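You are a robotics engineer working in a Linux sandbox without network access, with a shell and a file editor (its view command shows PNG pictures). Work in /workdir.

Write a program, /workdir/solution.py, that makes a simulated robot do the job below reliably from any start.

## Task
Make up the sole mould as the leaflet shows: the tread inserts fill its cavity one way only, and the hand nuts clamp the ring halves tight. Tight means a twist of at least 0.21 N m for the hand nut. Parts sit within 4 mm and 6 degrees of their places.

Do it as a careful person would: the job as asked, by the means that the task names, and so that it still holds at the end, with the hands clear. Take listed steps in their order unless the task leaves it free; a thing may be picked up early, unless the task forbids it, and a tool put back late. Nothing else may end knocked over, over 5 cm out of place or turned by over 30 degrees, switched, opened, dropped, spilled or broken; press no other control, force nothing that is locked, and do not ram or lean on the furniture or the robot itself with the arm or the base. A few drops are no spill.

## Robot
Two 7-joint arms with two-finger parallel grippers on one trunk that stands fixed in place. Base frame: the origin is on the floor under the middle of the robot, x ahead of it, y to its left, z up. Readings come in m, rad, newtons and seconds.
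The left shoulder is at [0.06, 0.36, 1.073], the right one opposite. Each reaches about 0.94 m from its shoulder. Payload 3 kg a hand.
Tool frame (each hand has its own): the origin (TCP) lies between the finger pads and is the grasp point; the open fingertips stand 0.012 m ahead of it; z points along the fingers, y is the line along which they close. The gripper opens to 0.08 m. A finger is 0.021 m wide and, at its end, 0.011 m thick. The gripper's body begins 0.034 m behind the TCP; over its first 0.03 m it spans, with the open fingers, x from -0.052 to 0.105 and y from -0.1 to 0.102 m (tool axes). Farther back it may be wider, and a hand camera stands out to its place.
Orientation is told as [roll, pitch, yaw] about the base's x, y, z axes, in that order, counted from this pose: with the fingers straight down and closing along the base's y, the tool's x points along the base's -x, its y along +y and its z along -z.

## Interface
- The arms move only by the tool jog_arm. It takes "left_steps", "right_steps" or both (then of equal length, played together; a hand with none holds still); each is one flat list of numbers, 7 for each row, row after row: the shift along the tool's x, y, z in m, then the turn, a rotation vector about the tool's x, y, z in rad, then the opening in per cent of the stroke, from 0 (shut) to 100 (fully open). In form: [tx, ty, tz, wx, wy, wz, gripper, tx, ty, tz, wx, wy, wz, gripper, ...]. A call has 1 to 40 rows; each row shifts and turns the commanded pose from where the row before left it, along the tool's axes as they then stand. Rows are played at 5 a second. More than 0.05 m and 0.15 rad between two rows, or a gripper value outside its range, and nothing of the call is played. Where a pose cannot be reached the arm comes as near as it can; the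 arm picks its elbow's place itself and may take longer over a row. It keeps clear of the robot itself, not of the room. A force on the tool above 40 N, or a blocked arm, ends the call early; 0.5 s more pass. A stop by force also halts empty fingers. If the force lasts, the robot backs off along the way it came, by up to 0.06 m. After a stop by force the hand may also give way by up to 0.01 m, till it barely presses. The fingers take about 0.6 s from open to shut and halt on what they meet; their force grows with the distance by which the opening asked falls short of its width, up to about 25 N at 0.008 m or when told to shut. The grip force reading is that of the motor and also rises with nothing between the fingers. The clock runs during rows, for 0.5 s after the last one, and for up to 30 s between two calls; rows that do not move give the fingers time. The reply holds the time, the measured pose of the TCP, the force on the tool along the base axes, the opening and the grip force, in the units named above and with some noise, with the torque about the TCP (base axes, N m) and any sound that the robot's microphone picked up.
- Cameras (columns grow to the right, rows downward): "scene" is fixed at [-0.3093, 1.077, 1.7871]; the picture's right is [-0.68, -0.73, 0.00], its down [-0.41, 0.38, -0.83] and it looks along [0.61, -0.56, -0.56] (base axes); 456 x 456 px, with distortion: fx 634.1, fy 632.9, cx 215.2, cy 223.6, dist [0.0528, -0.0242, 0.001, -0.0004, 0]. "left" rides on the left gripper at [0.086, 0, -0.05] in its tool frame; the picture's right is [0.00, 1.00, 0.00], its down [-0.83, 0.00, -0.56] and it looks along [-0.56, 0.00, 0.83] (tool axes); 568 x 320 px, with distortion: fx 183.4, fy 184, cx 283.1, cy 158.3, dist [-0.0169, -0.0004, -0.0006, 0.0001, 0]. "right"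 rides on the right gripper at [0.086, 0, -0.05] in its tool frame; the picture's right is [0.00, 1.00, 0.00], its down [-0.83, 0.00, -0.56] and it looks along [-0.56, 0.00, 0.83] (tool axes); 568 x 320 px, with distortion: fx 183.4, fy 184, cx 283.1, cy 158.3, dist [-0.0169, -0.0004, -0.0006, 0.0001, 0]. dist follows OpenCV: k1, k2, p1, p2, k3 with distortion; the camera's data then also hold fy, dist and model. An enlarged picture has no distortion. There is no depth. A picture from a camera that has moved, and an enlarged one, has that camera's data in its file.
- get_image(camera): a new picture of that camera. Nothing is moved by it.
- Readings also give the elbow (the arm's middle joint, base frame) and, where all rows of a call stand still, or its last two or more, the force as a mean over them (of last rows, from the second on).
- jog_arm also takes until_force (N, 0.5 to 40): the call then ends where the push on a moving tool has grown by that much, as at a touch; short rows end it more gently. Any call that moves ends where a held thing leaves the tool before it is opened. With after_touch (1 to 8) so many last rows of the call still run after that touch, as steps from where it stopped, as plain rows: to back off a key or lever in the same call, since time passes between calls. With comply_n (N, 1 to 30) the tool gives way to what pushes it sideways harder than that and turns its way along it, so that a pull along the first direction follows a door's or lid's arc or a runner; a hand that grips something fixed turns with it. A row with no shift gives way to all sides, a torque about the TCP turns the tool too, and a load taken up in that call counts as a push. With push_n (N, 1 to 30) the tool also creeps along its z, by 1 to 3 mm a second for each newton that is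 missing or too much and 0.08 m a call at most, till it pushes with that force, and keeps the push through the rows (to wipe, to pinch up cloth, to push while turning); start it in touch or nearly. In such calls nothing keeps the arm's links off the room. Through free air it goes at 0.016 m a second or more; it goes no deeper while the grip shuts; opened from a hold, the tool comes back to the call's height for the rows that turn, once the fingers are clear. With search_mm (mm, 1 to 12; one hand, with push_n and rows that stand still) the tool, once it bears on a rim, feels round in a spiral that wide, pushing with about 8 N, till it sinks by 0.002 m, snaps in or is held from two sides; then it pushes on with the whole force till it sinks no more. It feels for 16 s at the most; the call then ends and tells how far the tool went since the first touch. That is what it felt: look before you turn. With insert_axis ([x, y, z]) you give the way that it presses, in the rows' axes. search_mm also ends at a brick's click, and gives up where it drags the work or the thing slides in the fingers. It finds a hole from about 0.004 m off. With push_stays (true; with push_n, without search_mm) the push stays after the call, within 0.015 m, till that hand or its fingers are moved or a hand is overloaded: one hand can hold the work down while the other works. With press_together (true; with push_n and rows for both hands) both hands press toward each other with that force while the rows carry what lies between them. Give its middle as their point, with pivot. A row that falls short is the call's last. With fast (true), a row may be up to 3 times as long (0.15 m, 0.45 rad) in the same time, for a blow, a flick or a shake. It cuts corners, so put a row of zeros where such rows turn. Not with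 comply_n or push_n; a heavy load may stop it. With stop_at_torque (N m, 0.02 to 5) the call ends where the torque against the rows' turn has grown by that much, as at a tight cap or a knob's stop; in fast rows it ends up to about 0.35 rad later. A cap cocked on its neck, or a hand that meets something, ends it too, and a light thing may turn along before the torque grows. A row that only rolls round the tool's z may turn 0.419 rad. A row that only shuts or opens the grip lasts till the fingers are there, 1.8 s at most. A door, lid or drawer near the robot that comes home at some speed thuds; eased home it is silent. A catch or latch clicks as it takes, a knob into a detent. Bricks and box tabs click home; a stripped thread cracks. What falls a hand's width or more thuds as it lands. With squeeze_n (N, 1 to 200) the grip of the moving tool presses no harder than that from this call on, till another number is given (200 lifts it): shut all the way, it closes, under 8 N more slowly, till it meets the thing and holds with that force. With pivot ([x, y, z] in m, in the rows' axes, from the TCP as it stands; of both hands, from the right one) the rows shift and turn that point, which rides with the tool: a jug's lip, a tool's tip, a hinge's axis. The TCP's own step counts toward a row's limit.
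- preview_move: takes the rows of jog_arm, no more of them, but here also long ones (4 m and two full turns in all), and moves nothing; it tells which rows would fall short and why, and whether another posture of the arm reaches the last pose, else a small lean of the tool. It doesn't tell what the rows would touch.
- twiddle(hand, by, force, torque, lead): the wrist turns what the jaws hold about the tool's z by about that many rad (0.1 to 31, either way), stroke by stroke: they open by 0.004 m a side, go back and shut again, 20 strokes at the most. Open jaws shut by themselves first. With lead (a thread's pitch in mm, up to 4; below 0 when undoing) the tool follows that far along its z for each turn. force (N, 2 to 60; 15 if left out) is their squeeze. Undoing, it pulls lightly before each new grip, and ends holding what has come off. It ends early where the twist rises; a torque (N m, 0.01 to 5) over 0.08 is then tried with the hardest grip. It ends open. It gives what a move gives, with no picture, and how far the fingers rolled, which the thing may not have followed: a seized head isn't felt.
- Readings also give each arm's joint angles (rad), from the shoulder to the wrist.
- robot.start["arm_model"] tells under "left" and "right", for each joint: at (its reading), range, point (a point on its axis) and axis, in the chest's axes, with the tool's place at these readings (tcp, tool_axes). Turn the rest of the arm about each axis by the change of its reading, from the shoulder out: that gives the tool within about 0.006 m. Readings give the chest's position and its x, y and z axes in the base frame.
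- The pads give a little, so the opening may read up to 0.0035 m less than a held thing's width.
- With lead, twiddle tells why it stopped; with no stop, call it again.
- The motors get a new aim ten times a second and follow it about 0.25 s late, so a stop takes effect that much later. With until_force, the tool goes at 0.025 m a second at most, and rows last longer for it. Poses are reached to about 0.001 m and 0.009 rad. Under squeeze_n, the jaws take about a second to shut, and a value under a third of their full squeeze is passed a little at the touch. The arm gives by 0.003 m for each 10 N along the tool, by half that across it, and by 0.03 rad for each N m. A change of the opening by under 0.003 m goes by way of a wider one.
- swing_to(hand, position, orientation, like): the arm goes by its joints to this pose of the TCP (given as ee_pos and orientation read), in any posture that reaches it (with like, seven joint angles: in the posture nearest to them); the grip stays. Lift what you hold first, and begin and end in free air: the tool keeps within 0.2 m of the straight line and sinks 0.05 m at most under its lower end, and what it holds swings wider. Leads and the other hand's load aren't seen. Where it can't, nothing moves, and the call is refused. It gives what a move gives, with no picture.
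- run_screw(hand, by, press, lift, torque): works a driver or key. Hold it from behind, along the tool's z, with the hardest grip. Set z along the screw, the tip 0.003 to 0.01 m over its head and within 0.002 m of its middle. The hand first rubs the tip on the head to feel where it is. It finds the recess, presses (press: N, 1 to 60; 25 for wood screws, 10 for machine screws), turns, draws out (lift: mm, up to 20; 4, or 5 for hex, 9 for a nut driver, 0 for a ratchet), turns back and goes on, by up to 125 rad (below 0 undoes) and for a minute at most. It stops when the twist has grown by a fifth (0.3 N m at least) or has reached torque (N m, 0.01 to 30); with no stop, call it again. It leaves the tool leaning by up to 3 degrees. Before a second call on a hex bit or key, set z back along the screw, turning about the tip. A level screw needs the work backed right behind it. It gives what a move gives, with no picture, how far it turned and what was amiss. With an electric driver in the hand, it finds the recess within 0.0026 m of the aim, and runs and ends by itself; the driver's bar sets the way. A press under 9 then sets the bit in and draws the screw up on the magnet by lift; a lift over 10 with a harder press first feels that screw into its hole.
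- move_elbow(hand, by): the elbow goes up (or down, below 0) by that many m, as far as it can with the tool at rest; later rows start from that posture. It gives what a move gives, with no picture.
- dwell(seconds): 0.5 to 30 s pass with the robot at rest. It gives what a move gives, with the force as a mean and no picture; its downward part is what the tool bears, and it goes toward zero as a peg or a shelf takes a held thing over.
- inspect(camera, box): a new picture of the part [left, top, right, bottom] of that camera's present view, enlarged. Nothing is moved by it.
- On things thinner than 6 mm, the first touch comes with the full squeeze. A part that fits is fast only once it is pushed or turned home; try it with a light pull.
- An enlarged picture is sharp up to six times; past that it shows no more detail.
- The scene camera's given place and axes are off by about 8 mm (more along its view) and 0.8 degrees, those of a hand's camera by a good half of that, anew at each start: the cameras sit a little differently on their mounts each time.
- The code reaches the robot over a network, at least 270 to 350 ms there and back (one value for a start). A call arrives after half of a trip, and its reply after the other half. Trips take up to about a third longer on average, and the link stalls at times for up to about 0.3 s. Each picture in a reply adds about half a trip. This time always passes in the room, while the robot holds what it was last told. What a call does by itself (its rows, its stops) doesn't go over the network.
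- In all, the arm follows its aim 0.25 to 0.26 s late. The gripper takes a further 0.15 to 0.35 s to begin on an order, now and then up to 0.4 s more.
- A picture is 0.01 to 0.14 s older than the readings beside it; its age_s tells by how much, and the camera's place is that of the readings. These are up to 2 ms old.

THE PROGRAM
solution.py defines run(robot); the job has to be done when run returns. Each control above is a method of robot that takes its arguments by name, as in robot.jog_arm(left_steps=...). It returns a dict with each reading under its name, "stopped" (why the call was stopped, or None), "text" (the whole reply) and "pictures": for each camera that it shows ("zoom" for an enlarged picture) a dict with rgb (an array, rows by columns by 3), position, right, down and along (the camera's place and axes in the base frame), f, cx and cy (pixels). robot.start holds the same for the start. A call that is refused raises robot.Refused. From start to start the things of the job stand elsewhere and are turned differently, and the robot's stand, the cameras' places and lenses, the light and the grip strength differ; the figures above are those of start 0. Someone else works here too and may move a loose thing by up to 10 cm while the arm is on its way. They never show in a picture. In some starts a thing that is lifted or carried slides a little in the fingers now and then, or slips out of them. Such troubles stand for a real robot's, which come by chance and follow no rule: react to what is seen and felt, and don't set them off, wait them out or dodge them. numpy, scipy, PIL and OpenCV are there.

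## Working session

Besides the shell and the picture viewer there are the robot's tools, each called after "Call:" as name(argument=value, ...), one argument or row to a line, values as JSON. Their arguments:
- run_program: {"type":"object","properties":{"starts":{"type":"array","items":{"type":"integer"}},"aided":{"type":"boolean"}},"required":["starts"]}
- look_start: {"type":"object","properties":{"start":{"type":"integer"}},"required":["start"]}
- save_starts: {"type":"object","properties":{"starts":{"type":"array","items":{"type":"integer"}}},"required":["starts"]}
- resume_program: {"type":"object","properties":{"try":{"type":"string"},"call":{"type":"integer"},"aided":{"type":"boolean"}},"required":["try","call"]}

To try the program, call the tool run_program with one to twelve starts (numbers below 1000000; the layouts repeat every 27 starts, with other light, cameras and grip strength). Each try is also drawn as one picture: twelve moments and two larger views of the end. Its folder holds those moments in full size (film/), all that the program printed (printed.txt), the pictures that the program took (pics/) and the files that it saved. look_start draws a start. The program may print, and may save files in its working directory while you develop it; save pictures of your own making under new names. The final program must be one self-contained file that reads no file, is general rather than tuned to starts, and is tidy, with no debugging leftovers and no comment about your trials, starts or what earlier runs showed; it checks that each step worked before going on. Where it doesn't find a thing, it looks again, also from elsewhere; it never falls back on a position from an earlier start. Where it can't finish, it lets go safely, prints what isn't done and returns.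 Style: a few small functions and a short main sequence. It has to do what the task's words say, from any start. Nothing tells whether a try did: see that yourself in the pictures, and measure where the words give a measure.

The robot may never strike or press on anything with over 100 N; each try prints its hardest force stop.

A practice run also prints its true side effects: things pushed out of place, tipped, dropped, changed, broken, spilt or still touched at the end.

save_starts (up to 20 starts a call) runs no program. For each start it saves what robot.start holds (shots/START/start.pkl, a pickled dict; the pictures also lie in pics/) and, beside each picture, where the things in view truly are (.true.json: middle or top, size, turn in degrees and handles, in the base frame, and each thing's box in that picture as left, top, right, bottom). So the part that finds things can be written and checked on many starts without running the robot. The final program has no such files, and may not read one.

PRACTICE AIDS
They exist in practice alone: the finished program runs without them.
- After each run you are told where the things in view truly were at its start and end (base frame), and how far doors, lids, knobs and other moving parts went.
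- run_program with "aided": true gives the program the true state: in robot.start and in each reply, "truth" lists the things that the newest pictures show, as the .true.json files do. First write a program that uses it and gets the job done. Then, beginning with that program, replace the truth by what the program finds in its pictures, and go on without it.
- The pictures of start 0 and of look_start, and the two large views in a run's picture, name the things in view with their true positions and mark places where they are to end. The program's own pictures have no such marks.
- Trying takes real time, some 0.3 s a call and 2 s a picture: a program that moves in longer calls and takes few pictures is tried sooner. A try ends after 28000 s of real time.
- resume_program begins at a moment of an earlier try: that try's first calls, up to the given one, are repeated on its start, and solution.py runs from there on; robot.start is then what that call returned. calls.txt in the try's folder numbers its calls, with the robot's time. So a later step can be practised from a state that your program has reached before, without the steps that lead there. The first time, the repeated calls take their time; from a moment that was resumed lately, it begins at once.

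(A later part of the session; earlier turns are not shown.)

Call:
run_program(
  starts=[55,56,57,58,59,60,61,62,63,64,65,66],
)

```text
start 55: the program ran to its end; ended at 2392 s after 1127 calls; force stops 0; side effects: none; picture: runs/044_start55/film.png
truly, at the start (base frame, m): heel tip insert middle [0.722, 0.331, 0.75], turned 72.0 degrees; heel insert middle [0.843, 0.251, 0.75], turned -58.0 degrees; waist insert middle [0.634, 0.417, 0.75], turned -77.0 degrees; size plug middle [0.645, -0.32, 0.767], turned -83.0 degrees; ball insert middle [0.931, 0.32, 0.75], turned 28.0 degrees; ball insert middle [0.648, 0.25, 0.75], turned -35.0 degrees; tread insert middle [0.739, 0.42, 0.75], turned -116.0 degrees; tread insert middle [0.833, 0.336, 0.75], turned 157.0 degrees; toe insert middle [0.61, 0.324, 0.75], turned -126.0 degrees; toe insert middle [0.755, 0.238, 0.75], turned -88.0 degrees; guide pillar middle [0.698, -0.249, 0.763], turned -90.0 degrees; guide pillar middle [0.698, -0.293, 0.763], turned -90.0 degrees; guide pillar middle [0.698, -0.337, 0.763], turned -90.0 degrees; guide pillar middle [0.698, -0.381, 0.763], turned -90.0 degrees; ring half middle [0.892, 0.049, 0.755], turned -76.0 degrees; ring half middle [0.912, -0.276, 0.755], turned -80.0 degrees
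truly, at the end (base frame, m): heel tip insert middle [0.69, 0.1, 0.77], turned -91.0 degrees; heel insert middle [0.689, 0.064, 0.77], turned -91.0 degrees; waist insert middle [0.689, 0.019, 0.77], turned -90.0 degrees; size plug middle [0.688, 0.03, 0.771], turned -91.0 degrees; ball insert middle [0.673, -0.026, 0.77], turned -90.0 degrees; ball insert middle [0.712, -0.026, 0.77], turned -90.0 degrees; tread insert middle [0.676, -0.062, 0.77], turned -90.0 degrees; tread insert middle [0.714, -0.062, 0.77], turned -89.0 degrees; toe insert middle [0.682, -0.1, 0.77], turned -89.0 degrees; toe insert middle [0.715, -0.101, 0.77], turned -90.0 degrees; guide pillar middle [0.75, 0.125, 0.773], turned -90.0 degrees; guide pillar middle [0.63, 0.125, 0.773], turned -90.0 degrees; guide pillar middle [0.75, -0.125, 0.773], turned -93.0 degrees; guide pillar middle [0.63, -0.125, 0.773], turned -93.0 degrees; ring half middle [0.657, 0.0, 0.785], turned -90.0 degrees; ring half middle [0.728, 0.001, 0.785], turned -90.0 degrees

start 56: the program ran to its end; ended at 2733 s after 1190 calls; force stops 0; side effects: none; picture: runs/044_start56/film.png
truly, at the start (base frame, m): heel tip insert middle [0.723, 0.326, 0.75], turned 70.0 degrees; heel insert middle [0.795, 0.249, 0.75], turned -82.0 degrees; waist insert middle [0.637, 0.413, 0.75], turned -65.0 degrees; size plug middle [0.649, -0.324, 0.767], turned -92.0 degrees; ball insert middle [0.866, 0.396, 0.75], turned 8.0 degrees; ball insert middle [0.605, 0.222, 0.75], turned -2.0 degrees; tread insert middle [0.729, 0.423, 0.75], turned -96.0 degrees; tread insert middle [0.888, 0.255, 0.75], turned -167.0 degrees; toe insert middle [0.61, 0.293, 0.75], turned -126.0 degrees; toe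 insert middle [0.725, 0.247, 0.75], turned -106.0 degrees; guide pillar middle [0.698, -0.249, 0.763], turned -90.0 degrees; guide pillar middle [0.698, -0.293, 0.763], turned -90.0 degrees; guide pillar middle [0.698, -0.337, 0.763], turned -90.0 degrees; guide pillar middle [0.698, -0.381, 0.763], turned -90.0 degrees; ring half middle [0.845, 0.054, 0.755], turned -76.0 degrees; ring half middle [0.863, -0.3, 0.755], turned -105.0 degrees
truly, at the end (base frame, m): heel tip insert middle [0.69, 0.099, 0.77], turned -90.0 degrees; heel insert middle [0.689, 0.062, 0.77], turned -91.0 degrees; waist insert middle [0.691, 0.018, 0.77], turned -91.0 degrees; size plug middle [0.69, 0.028, 0.771], turned -90.0 degrees; ball insert middle [0.671, -0.028, 0.77], turned -89.0 degrees; ball insert middle [0.711, -0.026, 0.77], turned -90.0 degrees; tread insert middle [0.676, -0.064, 0.77], turned -89.0 degrees; tread insert middle [0.714, -0.064, 0.77], turned -90.0 degrees; toe insert middle [0.681, -0.1, 0.77], turned -89.0 degrees; toe insert middle [0.714, -0.102, 0.77], turned -90.0 degrees; guide pillar middle [0.75, 0.125, 0.773], turned -96.0 degrees; guide pillar middle [0.63, 0.125, 0.773], turned -124.0 degrees; guide pillar middle [0.75, -0.125, 0.773], turned -90.0 degrees; guide pillar middle [0.63, -0.125, 0.773], turned -90.0 degrees; ring half middle [0.657, 0.001, 0.785], turned -90.0 degrees; ring half middle [0.729, 0.001, 0.785], turned -90.0 degrees
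heel insert: it slipped out of the fingers
guide pillar: it slipped out of the fingers

start 57: the program ran to its end; ended at 2844 s after 1572 calls; force stops 0; side effects: none; picture: runs/044_start57/film.png
truly, at the start (base frame, m): heel tip insert middle [0.729, 0.318, 0.75], turned 93.0 degrees; heel insert middle [0.802, 0.223, 0.75], turned -82.0 degrees; waist insert middle [0.626, 0.451, 0.75], turned -69.0 degrees; size plug middle [0.642, -0.307, 0.767], turned -104.0 degrees; ball insert middle [0.805, 0.451, 0.75], turned 8.0 degrees; ball insert middle [0.629, 0.205, 0.75], turned -9.0 degrees; tread insert middle [0.734, 0.422, 0.75], turned -99.0 degrees; tread insert middle [0.81, 0.292, 0.75], turned 177.0 degrees; toe insert middle [0.61, 0.288, 0.75], turned -135.0 degrees; toe insert middle [0.7, 0.232, 0.75], turned -110.0 degrees; guide pillar middle [0.698, -0.249, 0.763], turned -90.0 degrees; guide pillar middle [0.698, -0.293, 0.763], turned -90.0 degrees; guide pillar middle [0.698, -0.337, 0.763], turned -90.0 degrees; guide pillar middle [0.698, -0.381, 0.763], turned -90.0 degrees; ring half middle [0.905, 0.126, 0.755], turned -91.0 degrees; ring half middle [0.878, -0.198, 0.755], turned -78.0 degrees
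truly, at the end (base frame, m): heel tip insert middle [0.691, 0.1, 0.77], turned -90.0 degrees; heel insert middle [0.689, 0.064, 0.77], turned -90.0 degrees; waist insert middle [0.69, 0.02, 0.77], turned -91.0 degrees; size plug middle [0.69, 0.031, 0.771], turned -90.0 degrees; ball insert middle [0.673, -0.025, 0.77], turned -90.0 degrees; ball insert middle [0.711, -0.025, 0.77], turned -90.0 degrees; tread insert middle [0.674, -0.062, 0.77], turned -89.0 degrees; tread insert middle [0.713, -0.062, 0.77], turned -90.0 degrees; toe insert middle [0.682, -0.1, 0.77], turned -90.0 degrees; toe insert middle [0.715, -0.101, 0.77], turned -90.0 degrees; guide pillar middle [0.75, 0.125, 0.773], turned -79.0 degrees; guide pillar middle [0.698, -0.294, 0.763], turned -90.0 degrees; guide pillar middle [0.697, -0.337, 0.763], turned -90.0 degrees; guide pillar middle [0.697, -0.381, 0.763], turned -90.0 degrees; ring half middle [0.905, 0.126, 0.755], turned -91.0 degrees; ring half middle [0.878, -0.198, 0.755], turned -78.0 degrees
guide pillar: it did not go in
guide pillar: it did not go in
guide pillar: it did not go in
guide pillar: it did not go in
guide pillar: it did not go in
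guide pillar: it did not go in
guide pillar: it did not go in
guide pillar: it did not go in
guide pillar: it did not go in
guide pillar: it did not go in
guide pillar: it did not go in
Stopped: the guide pillar did not go in. Not done: guide pillar, guide pillar, guide pillar, guide pillar, blue ring half, red ring half, hand nut, hand nut

start 58: the program ran to its end; ended at 2521 s after 1161 calls; force stops 0; side effects: none; picture: runs/044_start58/film.png
truly, at the start (base frame, m): heel tip insert middle [0.717, 0.328, 0.75], turned 90.0 degrees; heel insert middle [0.833, 0.239, 0.75], turned -75.0 degrees; waist insert middle [0.658, 0.418, 0.75], turned -65.0 degrees; size plug middle [0.662, -0.328, 0.767], turned -88.0 degrees; ball insert middle [0.877, 0.384, 0.75], turned 23.0 degrees; ball insert middle [0.609, 0.195, 0.75], turned -39.0 degrees; tread insert middle [0.745, 0.391, 0.75], turned -90.0 degrees; tread insert middle [0.798, 0.322, 0.75], turned 155.0 degrees; toe insert middle [0.64, 0.305, 0.75], turned -132.0 degrees; toe insert middle [0.758, 0.254, 0.75], turned -98.0 degrees; guide pillar middle [0.698, -0.249, 0.763], turned -90.0 degrees; guide pillar middle [0.698, -0.293, 0.763], turned -90.0 degrees; guide pillar middle [0.698, -0.337, 0.763], turned -90.0 degrees; guide pillar middle [0.698, -0.381, 0.763], turned -90.0 degrees; ring half middle [0.891, 0.035, 0.755], turned -98.0 degrees; ring half middle [0.871, -0.294, 0.755], turned -101.0 degrees
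truly, at the end (base frame, m): heel tip insert middle [0.69, 0.1, 0.77], turned -91.0 degrees; heel insert middle [0.689, 0.064, 0.77], turned -91.0 degrees; waist insert middle [0.689, 0.018, 0.77], turned -90.0 degrees; size plug middle [0.688, 0.029, 0.771], turned -91.0 degrees; ball insert middle [0.671, -0.025, 0.77], turned -90.0 degrees; ball insert middle [0.711, -0.026, 0.77], turned -89.0 degrees; tread insert middle [0.674, -0.063, 0.77], turned -90.0 degrees; tread insert middle [0.714, -0.062, 0.77], turned -90.0 degrees; toe insert middle [0.681, -0.1, 0.77], turned -90.0 degrees; toe insert middle [0.714, -0.1, 0.77], turned -90.0 degrees; guide pillar middle [0.75, 0.125, 0.773], turned -89.0 degrees; guide pillar middle [0.63, 0.125, 0.773], turned -91.0 degrees; guide pillar middle [0.749, -0.125, 0.773], turned -92.0 degrees; guide pillar middle [0.63, -0.125, 0.773], turned -91.0 degrees; ring half middle [0.657, 0.0, 0.785], turned -90.0 degrees; ring half middle [0.727, 0.0, 0.785], turned -90.0 degrees
near toe insert: it is no longer where it was seen
far ball insert: it slipped out of the fingers

start 59: the program ran to its end; ended at 3060 s after 1338 calls; force stops 0; side effects: none; picture: runs/044_start59/film.png
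truly, at the start (base frame, m): heel tip insert middle [0.726, 0.351, 0.75], turned 71.0 degrees; heel insert middle [0.811, 0.111, 0.75], turned -88.0 degrees; waist insert middle [0.634, 0.44, 0.75], turned -70.0 degrees; size plug middle [0.648, -0.309, 0.767], turned -73.0 degrees; ball insert middle [0.857, 0.394, 0.75], turned -4.0 degrees; ball insert middle [0.616, 0.201, 0.75], turned -11.0 degrees; tread insert middle [0.733, 0.436, 0.75], turned -96.0 degrees; tread insert middle [0.751, 0.272, 0.75], turned 169.0 degrees; toe insert middle [0.641, 0.303, 0.75], turned -99.0 degrees; toe insert middle [0.822, 0.217, 0.75], turned -75.0 degrees; guide pillar middle [0.698, -0.249, 0.763], turned -90.0 degrees; guide pillar middle [0.698, -0.293, 0.763], turned -90.0 degrees; guide pillar middle [0.698, -0.337, 0.763], turned -90.0 degrees; guide pillar middle [0.698, -0.381, 0.763], turned -90.0 degrees; ring half middle [0.911, 0.074, 0.755], turned -92.0 degrees; ring half middle [0.911, -0.267, 0.755], turned -81.0 degrees
truly, at the end (base frame, m): heel tip insert middle [0.69, 0.1, 0.77], turned -91.0 degrees; heel insert middle [0.69, 0.062, 0.77], turned -90.0 degrees; waist insert middle [0.689, 0.018, 0.77], turned -90.0 degrees; size plug middle [0.688, 0.029, 0.771], turned -90.0 degrees; ball insert middle [0.672, -0.026, 0.77], turned -90.0 degrees; ball insert middle [0.712, -0.026, 0.77], turned -90.0 degrees; tread insert middle [0.676, -0.062, 0.77], turned -89.0 degrees; tread insert middle [0.714, -0.064, 0.77], turned -90.0 degrees; toe insert middle [0.682, -0.1, 0.77], turned -90.0 degrees; toe insert middle [0.714, -0.102, 0.77], turned -90.0 degrees; guide pillar middle [0.75, 0.125, 0.773], turned -89.0 degrees; guide pillar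 middle [0.63, 0.125, 0.773], turned -92.0 degrees; guide pillar middle [0.75, -0.125, 0.773], turned -93.0 degrees; guide pillar middle [0.63, -0.125, 0.773], turned -92.0 degrees; ring half middle [0.657, -0.001, 0.785], turned -90.0 degrees; ring half middle [0.728, 0.001, 0.785], turned -90.0 degrees
heel insert: it slipped out of the fingers
heel insert: it slipped out of the fingers
waist insert: it slipped out of the fingers
near toe insert: it slipped out of the fingers
far tread insert: it slipped out of the fingers
far ball insert: it slipped out of the fingers

start 60: the program ran to its end; ended at 2416 s after 1150 calls; force stops 0; side effects: none; picture: runs/044_start60/film.png
truly, at the start (base frame, m): heel tip insert middle [0.718, 0.31, 0.75], turned 77.0 degrees; heel insert middle [0.822, 0.245, 0.75], turned -95.0 degrees; waist insert middle [0.647, 0.451, 0.75], turned -52.0 degrees; size plug middle [0.664, -0.312, 0.767], turned -100.0 degrees; ball insert middle [0.839, 0.386, 0.75], turned -9.0 degrees; ball insert middle [0.629, 0.189, 0.75], turned -37.0 degrees; tread insert middle [0.734, 0.391, 0.75], turned -85.0 degrees; tread insert middle [0.903, 0.33, 0.75], turned -180.0 degrees; toe insert middle [0.622, 0.319, 0.75], turned -148.0 degrees; toe insert middle [0.713, 0.234, 0.75], turned -105.0 degrees; guide pillar middle [0.698, -0.249, 0.763], turned -90.0 degrees; guide pillar middle [0.698, -0.293, 0.763], turned -90.0 degrees; guide pillar middle [0.698, -0.337, 0.763], turned -90.0 degrees; guide pillar middle [0.698, -0.381, 0.763], turned -90.0 degrees; ring half middle [0.895, 0.046, 0.755], turned -110.0 degrees; ring half middle [0.829, -0.33, 0.755], turned -104.0 degrees
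truly, at the end (base frame, m): heel tip insert middle [0.69, 0.099, 0.77], turned -90.0 degrees; heel insert middle [0.69, 0.062, 0.77], turned -90.0 degrees; waist insert middle [0.69, 0.017, 0.77], turned -89.0 degrees; size plug middle [0.689, 0.028, 0.771], turned -90.0 degrees; ball insert middle [0.671, -0.026, 0.77], turned -89.0 degrees; ball insert middle [0.71, -0.025, 0.77], turned -90.0 degrees; tread insert middle [0.675, -0.064, 0.77], turned -89.0 degrees; tread insert middle [0.714, -0.064, 0.77], turned -91.0 degrees; toe insert middle [0.681, -0.1, 0.77], turned -89.0 degrees; toe insert middle [0.714, -0.103, 0.77], turned -91.0 degrees; guide pillar middle [0.75, 0.125, 0.773], turned -96.0 degrees; guide pillar middle [0.63, 0.125, 0.773], turned -90.0 degrees; guide pillar middle [0.75, -0.125, 0.773], turned -91.0 degrees; guide pillar middle [0.63, -0.125, 0.773], turned -90.0 degrees; ring half middle [0.657, 0.0, 0.785], turned -90.0 degrees; ring half middle [0.729, -0.001, 0.785], turned -90.0 degrees

start 61: the program ran to its end; ended at 2203 s after 1043 calls; force stops 0; side effects: none; picture: runs/044_start61/film.png
truly, at the start (base frame, m): heel tip insert middle [0.725, 0.32, 0.75], turned 68.0 degrees; heel insert middle [0.89, 0.232, 0.75], turned -95.0 degrees; waist insert middle [0.634, 0.408, 0.75], turned -66.0 degrees; size plug middle [0.638, -0.314, 0.767], turned -88.0 degrees; ball insert middle [0.829, 0.427, 0.75], turned 10.0 degrees; ball insert middle [0.601, 0.187, 0.75], turned -14.0 degrees; tread insert middle [0.737, 0.446, 0.75], turned -71.0 degrees; tread insert middle [0.808, 0.274, 0.75], turned 158.0 degrees; toe insert middle [0.616, 0.313, 0.75], turned -107.0 degrees; toe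 insert middle [0.72, 0.234, 0.75], turned -95.0 degrees; guide pillar middle [0.698, -0.249, 0.763], turned -90.0 degrees; guide pillar middle [0.698, -0.293, 0.763], turned -90.0 degrees; guide pillar middle [0.698, -0.337, 0.763], turned -90.0 degrees; guide pillar middle [0.698, -0.381, 0.763], turned -90.0 degrees; ring half middle [0.838, 0.039, 0.755], turned -89.0 degrees; ring half middle [0.839, -0.314, 0.755], turned -91.0 degrees
truly, at the end (base frame, m): heel tip insert middle [0.689, 0.099, 0.77], turned -90.0 degrees; heel insert middle [0.689, 0.063, 0.77], turned -90.0 degrees; waist insert middle [0.689, 0.019, 0.77], turned -90.0 degrees; size plug middle [0.688, 0.03, 0.771], turned -91.0 degrees; ball insert middle [0.671, -0.027, 0.77], turned -90.0 degrees; ball insert middle [0.711, -0.027, 0.77], turned -90.0 degrees; tread insert middle [0.675, -0.064, 0.77], turned -90.0 degrees; tread insert middle [0.714, -0.064, 0.77], turned -90.0 degrees; toe insert middle [0.681, -0.1, 0.77], turned -90.0 degrees; toe insert middle [0.714, -0.102, 0.77], turned -90.0 degrees; guide pillar middle [0.75, 0.125, 0.773], turned -79.0 degrees; guide pillar middle [0.63, 0.125, 0.773], turned -90.0 degrees; guide pillar middle [0.75, -0.125, 0.773], turned -87.0 degrees; ring half middle [0.657, 0.0, 0.785], turned -90.0 degrees; ring half middle [0.727, -0.001, 0.785], turned -90.0 degrees; hand nut middle [0.746, 0.045, 0.792], turned -103.0 degrees

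start 62: the program ran to its end; ended at 2674 s after 1210 calls; force stops 0; side effects: none; picture: runs/044_start62/film.png
truly, at the start (base frame, m): heel tip insert middle [0.72, 0.315, 0.75], turned 72.0 degrees; heel insert middle [0.865, 0.249, 0.75], turned -42.0 degrees; waist insert middle [0.629, 0.412, 0.75], turned -76.0 degrees; size plug middle [0.645, -0.315, 0.767], turned -90.0 degrees; ball insert middle [0.863, 0.408, 0.75], turned -21.0 degrees; ball insert middle [0.635, 0.231, 0.75], turned -39.0 degrees; tread insert middle [0.729, 0.425, 0.75], turned -124.0 degrees; tread insert middle [0.82, 0.339, 0.75], turned 160.0 degrees; toe insert middle [0.622, 0.311, 0.75], turned -137.0 degrees; toe insert middle [0.765, 0.235, 0.75], turned -93.0 degrees; guide pillar middle [0.698, -0.249, 0.763], turned -90.0 degrees; guide pillar middle [0.698, -0.293, 0.763], turned -90.0 degrees; guide pillar middle [0.698, -0.337, 0.763], turned -90.0 degrees; guide pillar middle [0.698, -0.381, 0.763], turned -90.0 degrees; ring half middle [0.892, 0.04, 0.755], turned -83.0 degrees; ring half middle [0.855, -0.318, 0.755], turned -99.0 degrees
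truly, at the end (base frame, m): heel tip insert middle [0.69, 0.1, 0.77], turned -91.0 degrees; heel insert middle [0.69, 0.064, 0.77], turned -91.0 degrees; waist insert middle [0.69, 0.016, 0.77], turned -89.0 degrees; size plug middle [0.689, 0.026, 0.771], turned -90.0 degrees; ball insert middle [0.673, -0.028, 0.77], turned -89.0 degrees; ball insert middle [0.711, -0.027, 0.77], turned -89.0 degrees; tread insert middle [0.676, -0.063, 0.77], turned -89.0 degrees; tread insert middle [0.714, -0.063, 0.77], turned -89.0 degrees; toe insert middle [0.682, -0.1, 0.77], turned -89.0 degrees; toe insert middle [0.715, -0.102, 0.77], turned -90.0 degrees; guide pillar middle [0.75, 0.125, 0.773], turned -89.0 degrees; guide pillar middle [0.63, 0.125, 0.773], turned -86.0 degrees; guide pillar middle [0.75, -0.125, 0.773], turned -90.0 degrees; guide pillar middle [0.63, -0.125, 0.773], turned -86.0 degrees; ring half middle [0.657, 0.0, 0.785], turned -90.0 degrees; ring half middle [0.728, 0.0, 0.785], turned -90.0 degrees
near tread insert: it is no longer where it was seen
red ring half: it slipped out of the fingers

start 63: the program ran to its end; ended at 2663 s after 1156 calls; force stops 0; side effects: none; picture: runs/044_start63/film.png
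truly, at the start (base frame, m): heel tip insert middle [0.717, 0.308, 0.75], turned 69.0 degrees; heel insert middle [0.81, 0.261, 0.75], turned -97.0 degrees; waist insert middle [0.647, 0.442, 0.75], turned -84.0 degrees; size plug middle [0.654, -0.314, 0.767], turned -84.0 degrees; ball insert middle [0.854, 0.4, 0.75], turned -3.0 degrees; ball insert middle [0.609, 0.197, 0.75], turned -14.0 degrees; tread insert middle [0.729, 0.393, 0.75], turned -83.0 degrees; tread insert middle [0.806, 0.333, 0.75], turned 165.0 degrees; toe insert middle [0.746, 0.195, 0.75], turned -90.0 degrees; toe insert middle [0.806, 0.189, 0.75], turned -105.0 degrees; guide pillar middle [0.698, -0.249, 0.763], turned -90.0 degrees; guide pillar middle [0.698, -0.293, 0.763], turned -90.0 degrees; guide pillar middle [0.698, -0.337, 0.763], turned -90.0 degrees; guide pillar middle [0.698, -0.381, 0.763], turned -90.0 degrees; ring half middle [0.928, 0.115, 0.755], turned -91.0 degrees; ring half middle [0.882, -0.259, 0.755], turned -109.0 degrees
truly, at the end (base frame, m): heel tip insert middle [0.69, 0.1, 0.77], turned -90.0 degrees; heel insert middle [0.691, 0.062, 0.77], turned -90.0 degrees; waist insert middle [0.689, 0.017, 0.77], turned -90.0 degrees; size plug middle [0.688, 0.028, 0.771], turned -91.0 degrees; ball insert middle [0.671, -0.026, 0.77], turned -89.0 degrees; ball insert middle [0.711, -0.026, 0.77], turned -90.0 degrees; tread insert middle [0.675, -0.063, 0.77], turned -89.0 degrees; tread insert middle [0.714, -0.062, 0.77], turned -89.0 degrees; toe insert middle [0.682, -0.099, 0.77], turned -90.0 degrees; toe insert middle [0.715, -0.101, 0.77], turned -90.0 degrees; guide pillar middle [0.75, 0.125, 0.773], turned -80.0 degrees; guide pillar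 middle [0.63, 0.125, 0.773], turned -89.0 degrees; guide pillar middle [0.75, -0.125, 0.773], turned -90.0 degrees; guide pillar middle [0.63, -0.125, 0.773], turned -88.0 degrees; ring half middle [0.657, 0.0, 0.785], turned -90.0 degrees; ring half middle [0.728, 0.001, 0.785], turned -90.0 degrees
near toe insert: the fingers came down on something

start 64: the program ran to its end; ended at 1017 s after 587 calls; force stops 0; side effects: none; picture: runs/044_start64/film.png
truly, at the start (base frame, m): heel tip insert middle [0.724, 0.327, 0.75], turned 76.0 degrees; heel insert middle [0.796, 0.245, 0.75], turned -70.0 degrees; waist insert middle [0.644, 0.442, 0.75], turned -75.0 degrees; size plug middle [0.649, -0.302, 0.767], turned -78.0 degrees; ball insert middle [0.906, 0.275, 0.75], turned -2.0 degrees; ball insert middle [0.611, 0.254, 0.75], turned -20.0 degrees; tread insert middle [0.728, 0.416, 0.75], turned -95.0 degrees; tread insert middle [0.864, 0.338, 0.75], turned -165.0 degrees; toe insert middle [0.624, 0.329, 0.75], turned -150.0 degrees; toe insert middle [0.704, 0.234, 0.75], turned -108.0 degrees; guide pillar middle [0.698, -0.249, 0.763], turned -90.0 degrees; guide pillar middle [0.698, -0.293, 0.763], turned -90.0 degrees; guide pillar middle [0.698, -0.337, 0.763], turned -90.0 degrees; guide pillar middle [0.698, -0.381, 0.763], turned -90.0 degrees; ring half middle [0.881, 0.04, 0.755], turned -82.0 degrees; ring half middle [0.767, -0.332, 0.755], turned -90.0 degrees
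truly, at the end (base frame, m): heel tip insert middle [0.691, 0.1, 0.77], turned -90.0 degrees; heel insert middle [0.69, 0.063, 0.77], turned -90.0 degrees; waist insert middle [0.69, 0.019, 0.77], turned -91.0 degrees; size plug middle [0.649, -0.302, 0.767], turned -78.0 degrees; ball insert middle [0.672, -0.026, 0.77], turned -89.0 degrees; ball insert middle [0.712, -0.026, 0.77], turned -90.0 degrees; tread insert middle [0.676, -0.063, 0.77], turned -90.0 degrees; tread insert middle [0.714, -0.062, 0.77], turned -90.0 degrees; toe insert middle [0.681, -0.1, 0.77], turned -89.0 degrees; toe insert middle [0.714, -0.102, 0.77], turned -90.0 degrees; guide pillar middle [0.698, -0.249, 0.763], turned -90.0 degrees; guide pillar middle [0.698, -0.293, 0.763], turned -90.0 degrees; guide pillar middle [0.698, -0.337, 0.763], turned -90.0 degrees; guide pillar middle [0.698, -0.381, 0.763], turned -90.0 degrees; ring half middle [0.881, 0.04, 0.755], turned -82.0 degrees; ring half middle [0.767, -0.332, 0.755], turned -90.0 degrees
heel tip insert: it is no longer where it was seen
Stopped: the waist insert is not in its seat. Not done: size plug, guide pillar, guide pillar, guide pillar, guide pillar, blue ring half, red ring half, hand nut, hand nut

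start 65: the program ran to its end; ended at 2560 s after 1148 calls; force stops 0; side effects: none; picture: runs/044_start65/film.png
truly, at the start (base frame, m): heel tip insert middle [0.72, 0.326, 0.75], turned 78.0 degrees; heel insert middle [0.802, 0.253, 0.75], turned -84.0 degrees; waist insert middle [0.625, 0.424, 0.75], turned -65.0 degrees; size plug middle [0.663, -0.316, 0.767], turned -84.0 degrees; ball insert middle [0.814, 0.426, 0.75], turned -8.0 degrees; ball insert middle [0.639, 0.227, 0.75], turned -3.0 degrees; tread insert middle [0.742, 0.415, 0.75], turned -93.0 degrees; tread insert middle [0.824, 0.34, 0.75], turned 166.0 degrees; toe insert middle [0.636, 0.321, 0.75], turned -130.0 degrees; toe insert middle [0.697, 0.235, 0.75], turned -120.0 degrees; guide pillar middle [0.698, -0.249, 0.763], turned -90.0 degrees; guide pillar middle [0.698, -0.293, 0.763], turned -90.0 degrees; guide pillar middle [0.698, -0.337, 0.763], turned -90.0 degrees; guide pillar middle [0.698, -0.381, 0.763], turned -90.0 degrees; ring half middle [0.883, 0.044, 0.755], turned -118.0 degrees; ring half middle [0.795, -0.311, 0.755], turned -88.0 degrees
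truly, at the end (base frame, m): heel tip insert middle [0.69, 0.1, 0.77], turned -91.0 degrees; heel insert middle [0.689, 0.063, 0.77], turned -91.0 degrees; waist insert middle [0.689, 0.019, 0.77], turned -90.0 degrees; size plug middle [0.688, 0.029, 0.771], turned -91.0 degrees; ball insert middle [0.671, -0.026, 0.77], turned -89.0 degrees; ball insert middle [0.711, -0.024, 0.77], turned -90.0 degrees; tread insert middle [0.675, -0.063, 0.77], turned -90.0 degrees; tread insert middle [0.713, -0.061, 0.77], turned -90.0 degrees; toe insert middle [0.682, -0.1, 0.77], turned -90.0 degrees; toe insert middle [0.714, -0.101, 0.77], turned -90.0 degrees; guide pillar middle [0.75, 0.125, 0.773], turned -80.0 degrees; guide pillar middle [0.63, 0.125, 0.773], turned -91.0 degrees; guide pillar middle [0.75, -0.125, 0.773], turned -98.0 degrees; ring half middle [0.658, 0.0, 0.785], turned -90.0 degrees; ring half middle [0.728, 0.0, 0.785], turned -90.0 degrees; hand nut middle [0.746, 0.045, 0.792], turned -118.0 degrees
far toe insert: it slipped out of the fingers

start 66: the program ran to its end; ended at 2675 s after 1162 calls; force stops 0; side effects: none; picture: runs/044_start66/film.png
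truly, at the start (base frame, m): heel tip insert middle [0.726, 0.261, 0.75], turned 86.0 degrees; heel insert middle [0.859, 0.25, 0.75], turned -88.0 degrees; waist insert middle [0.633, 0.448, 0.75], turned -63.0 degrees; size plug middle [0.655, -0.315, 0.767], turned -98.0 degrees; ball insert middle [0.908, 0.372, 0.75], turned -9.0 degrees; ball insert middle [0.611, 0.197, 0.75], turned -10.0 degrees; tread insert middle [0.723, 0.43, 0.75], turned -90.0 degrees; tread insert middle [0.821, 0.343, 0.75], turned 166.0 degrees; toe insert middle [0.706, 0.348, 0.75], turned -150.0 degrees; toe insert middle [0.738, 0.189, 0.75], turned -84.0 degrees; guide pillar middle [0.698, -0.249, 0.763], turned -90.0 degrees; guide pillar middle [0.698, -0.293, 0.763], turned -90.0 degrees; guide pillar middle [0.698, -0.337, 0.763], turned -90.0 degrees; guide pillar middle [0.698, -0.381, 0.763], turned -90.0 degrees; ring half middle [0.881, 0.045, 0.755], turned -70.0 degrees; ring half middle [0.858, -0.288, 0.755], turned -82.0 degrees
truly, at the end (base frame, m): heel tip insert middle [0.691, 0.1, 0.77], turned -90.0 degrees; heel insert middle [0.69, 0.064, 0.77], turned -90.0 degrees; waist insert middle [0.69, 0.019, 0.77], turned -90.0 degrees; size plug middle [0.689, 0.03, 0.771], turned -90.0 degrees; ball insert middle [0.673, -0.025, 0.77], turned -89.0 degrees; ball insert middle [0.711, -0.025, 0.77], turned -89.0 degrees; tread insert middle [0.675, -0.062, 0.77], turned -90.0 degrees; tread insert middle [0.715, -0.061, 0.77], turned -90.0 degrees; toe insert middle [0.682, -0.099, 0.77], turned -91.0 degrees; toe insert middle [0.715, -0.101, 0.77], turned -91.0 degrees; guide pillar middle [0.75, 0.125, 0.773], turned -93.0 degrees; guide pillar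 middle [0.63, 0.125, 0.773], turned -91.0 degrees; guide pillar middle [0.75, -0.125, 0.773], turned -102.0 degrees; guide pillar middle [0.63, -0.125, 0.773], turned -90.0 degrees; ring half middle [0.657, 0.001, 0.785], turned -90.0 degrees; ring half middle [0.728, -0.001, 0.785], turned -90.0 degrees
far toe insert: it is no longer where it was seen
```

```bash
cd /workdir && ls && ls runs | tail -15 && cat runs/044_start57/printed.txt | tail -30 && cat runs/044_start64/printed.txt | tail && ls runs/044_start57/pics | wc -l && ls runs/044_start64/pics | wc -l
```

```text
base.py
build.sh
cal1.npy
chk.py
dev.py
dv.py
e1.py
e10.py
e2.py
e3.py
e4.py
e40.py
e41.py
e42.py
e5.py
e6.py
e7.py
e8.py
e9.py
ed.py
final.py
geo.py
kin.py
layout.pkl
lint.py
m1.py
m1b.py
m2.py
mg.npy
mont.py
o2.txt
o3.txt
old
p1.py
p2.py
p3.py
p4.py
p5.py
p6.py
p7.py
p8.py
pics
proto_base.py
q1.py
q10.py
q2.py
q3.py
q4.py
q5.py
q6.py
q7.py
q8.py
q9.py
q9f.py
r1.py
r10.py
r11.py
r12.py
r2.py
r3.py
r4.py
r5.py
r6.py
r7.py
r8.py
r9.py
runlog.txt
runs
s1.py
s2.py
s3.py
s4.py
s5.py
seq.py
shapes.pkl
shots
solution.py
src
st.py
start0
t1.py
t10.py
t11.py
t12.py
t13.py
t14.py
t15.py
t16.py
t17.py
t18.py
t19.py
t2.py
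t20.py
t21.py
t22.py
t23.py
t24.py
t25.py
t26.py
t27.py
t3.py
t4.py
t5.py
t6.py
t7.py
t8.py
t9.py
tail.py
tr.py
truth.py
tt.sh
x1.py
x2.py
x3.py
x4.py
x5.py
x6.py
x7.py
x8.py
x9.py
043_start45
043_start46
043_start54
044_start55
044_start56
044_start57
044_start58
044_start59
044_start60
044_start61
044_start62
044_start63
044_start64
044_start65
044_start66
guide pillar: it did not go in
guide pillar: it did not go in
guide pillar: it did not go in
guide pillar: it did not go in
guide pillar: it did not go in
guide pillar: it did not go in
guide pillar: it did not go in
guide pillar: it did not go in
guide pillar: it did not go in
guide pillar: it did not go in
guide pillar: it did not go in
Stopped: the guide pillar did not go in. Not done: guide pillar, guide pillar, guide pillar, guide pillar, blue ring half, red ring half, hand nut, hand nut
heel tip insert: it is no longer where it was seen
Stopped: the waist insert is not in its seat. Not done: size plug, guide pillar, guide pillar, guide pillar, guide pillar, blue ring half, red ring half, hand nut, hand nut
588
246
```

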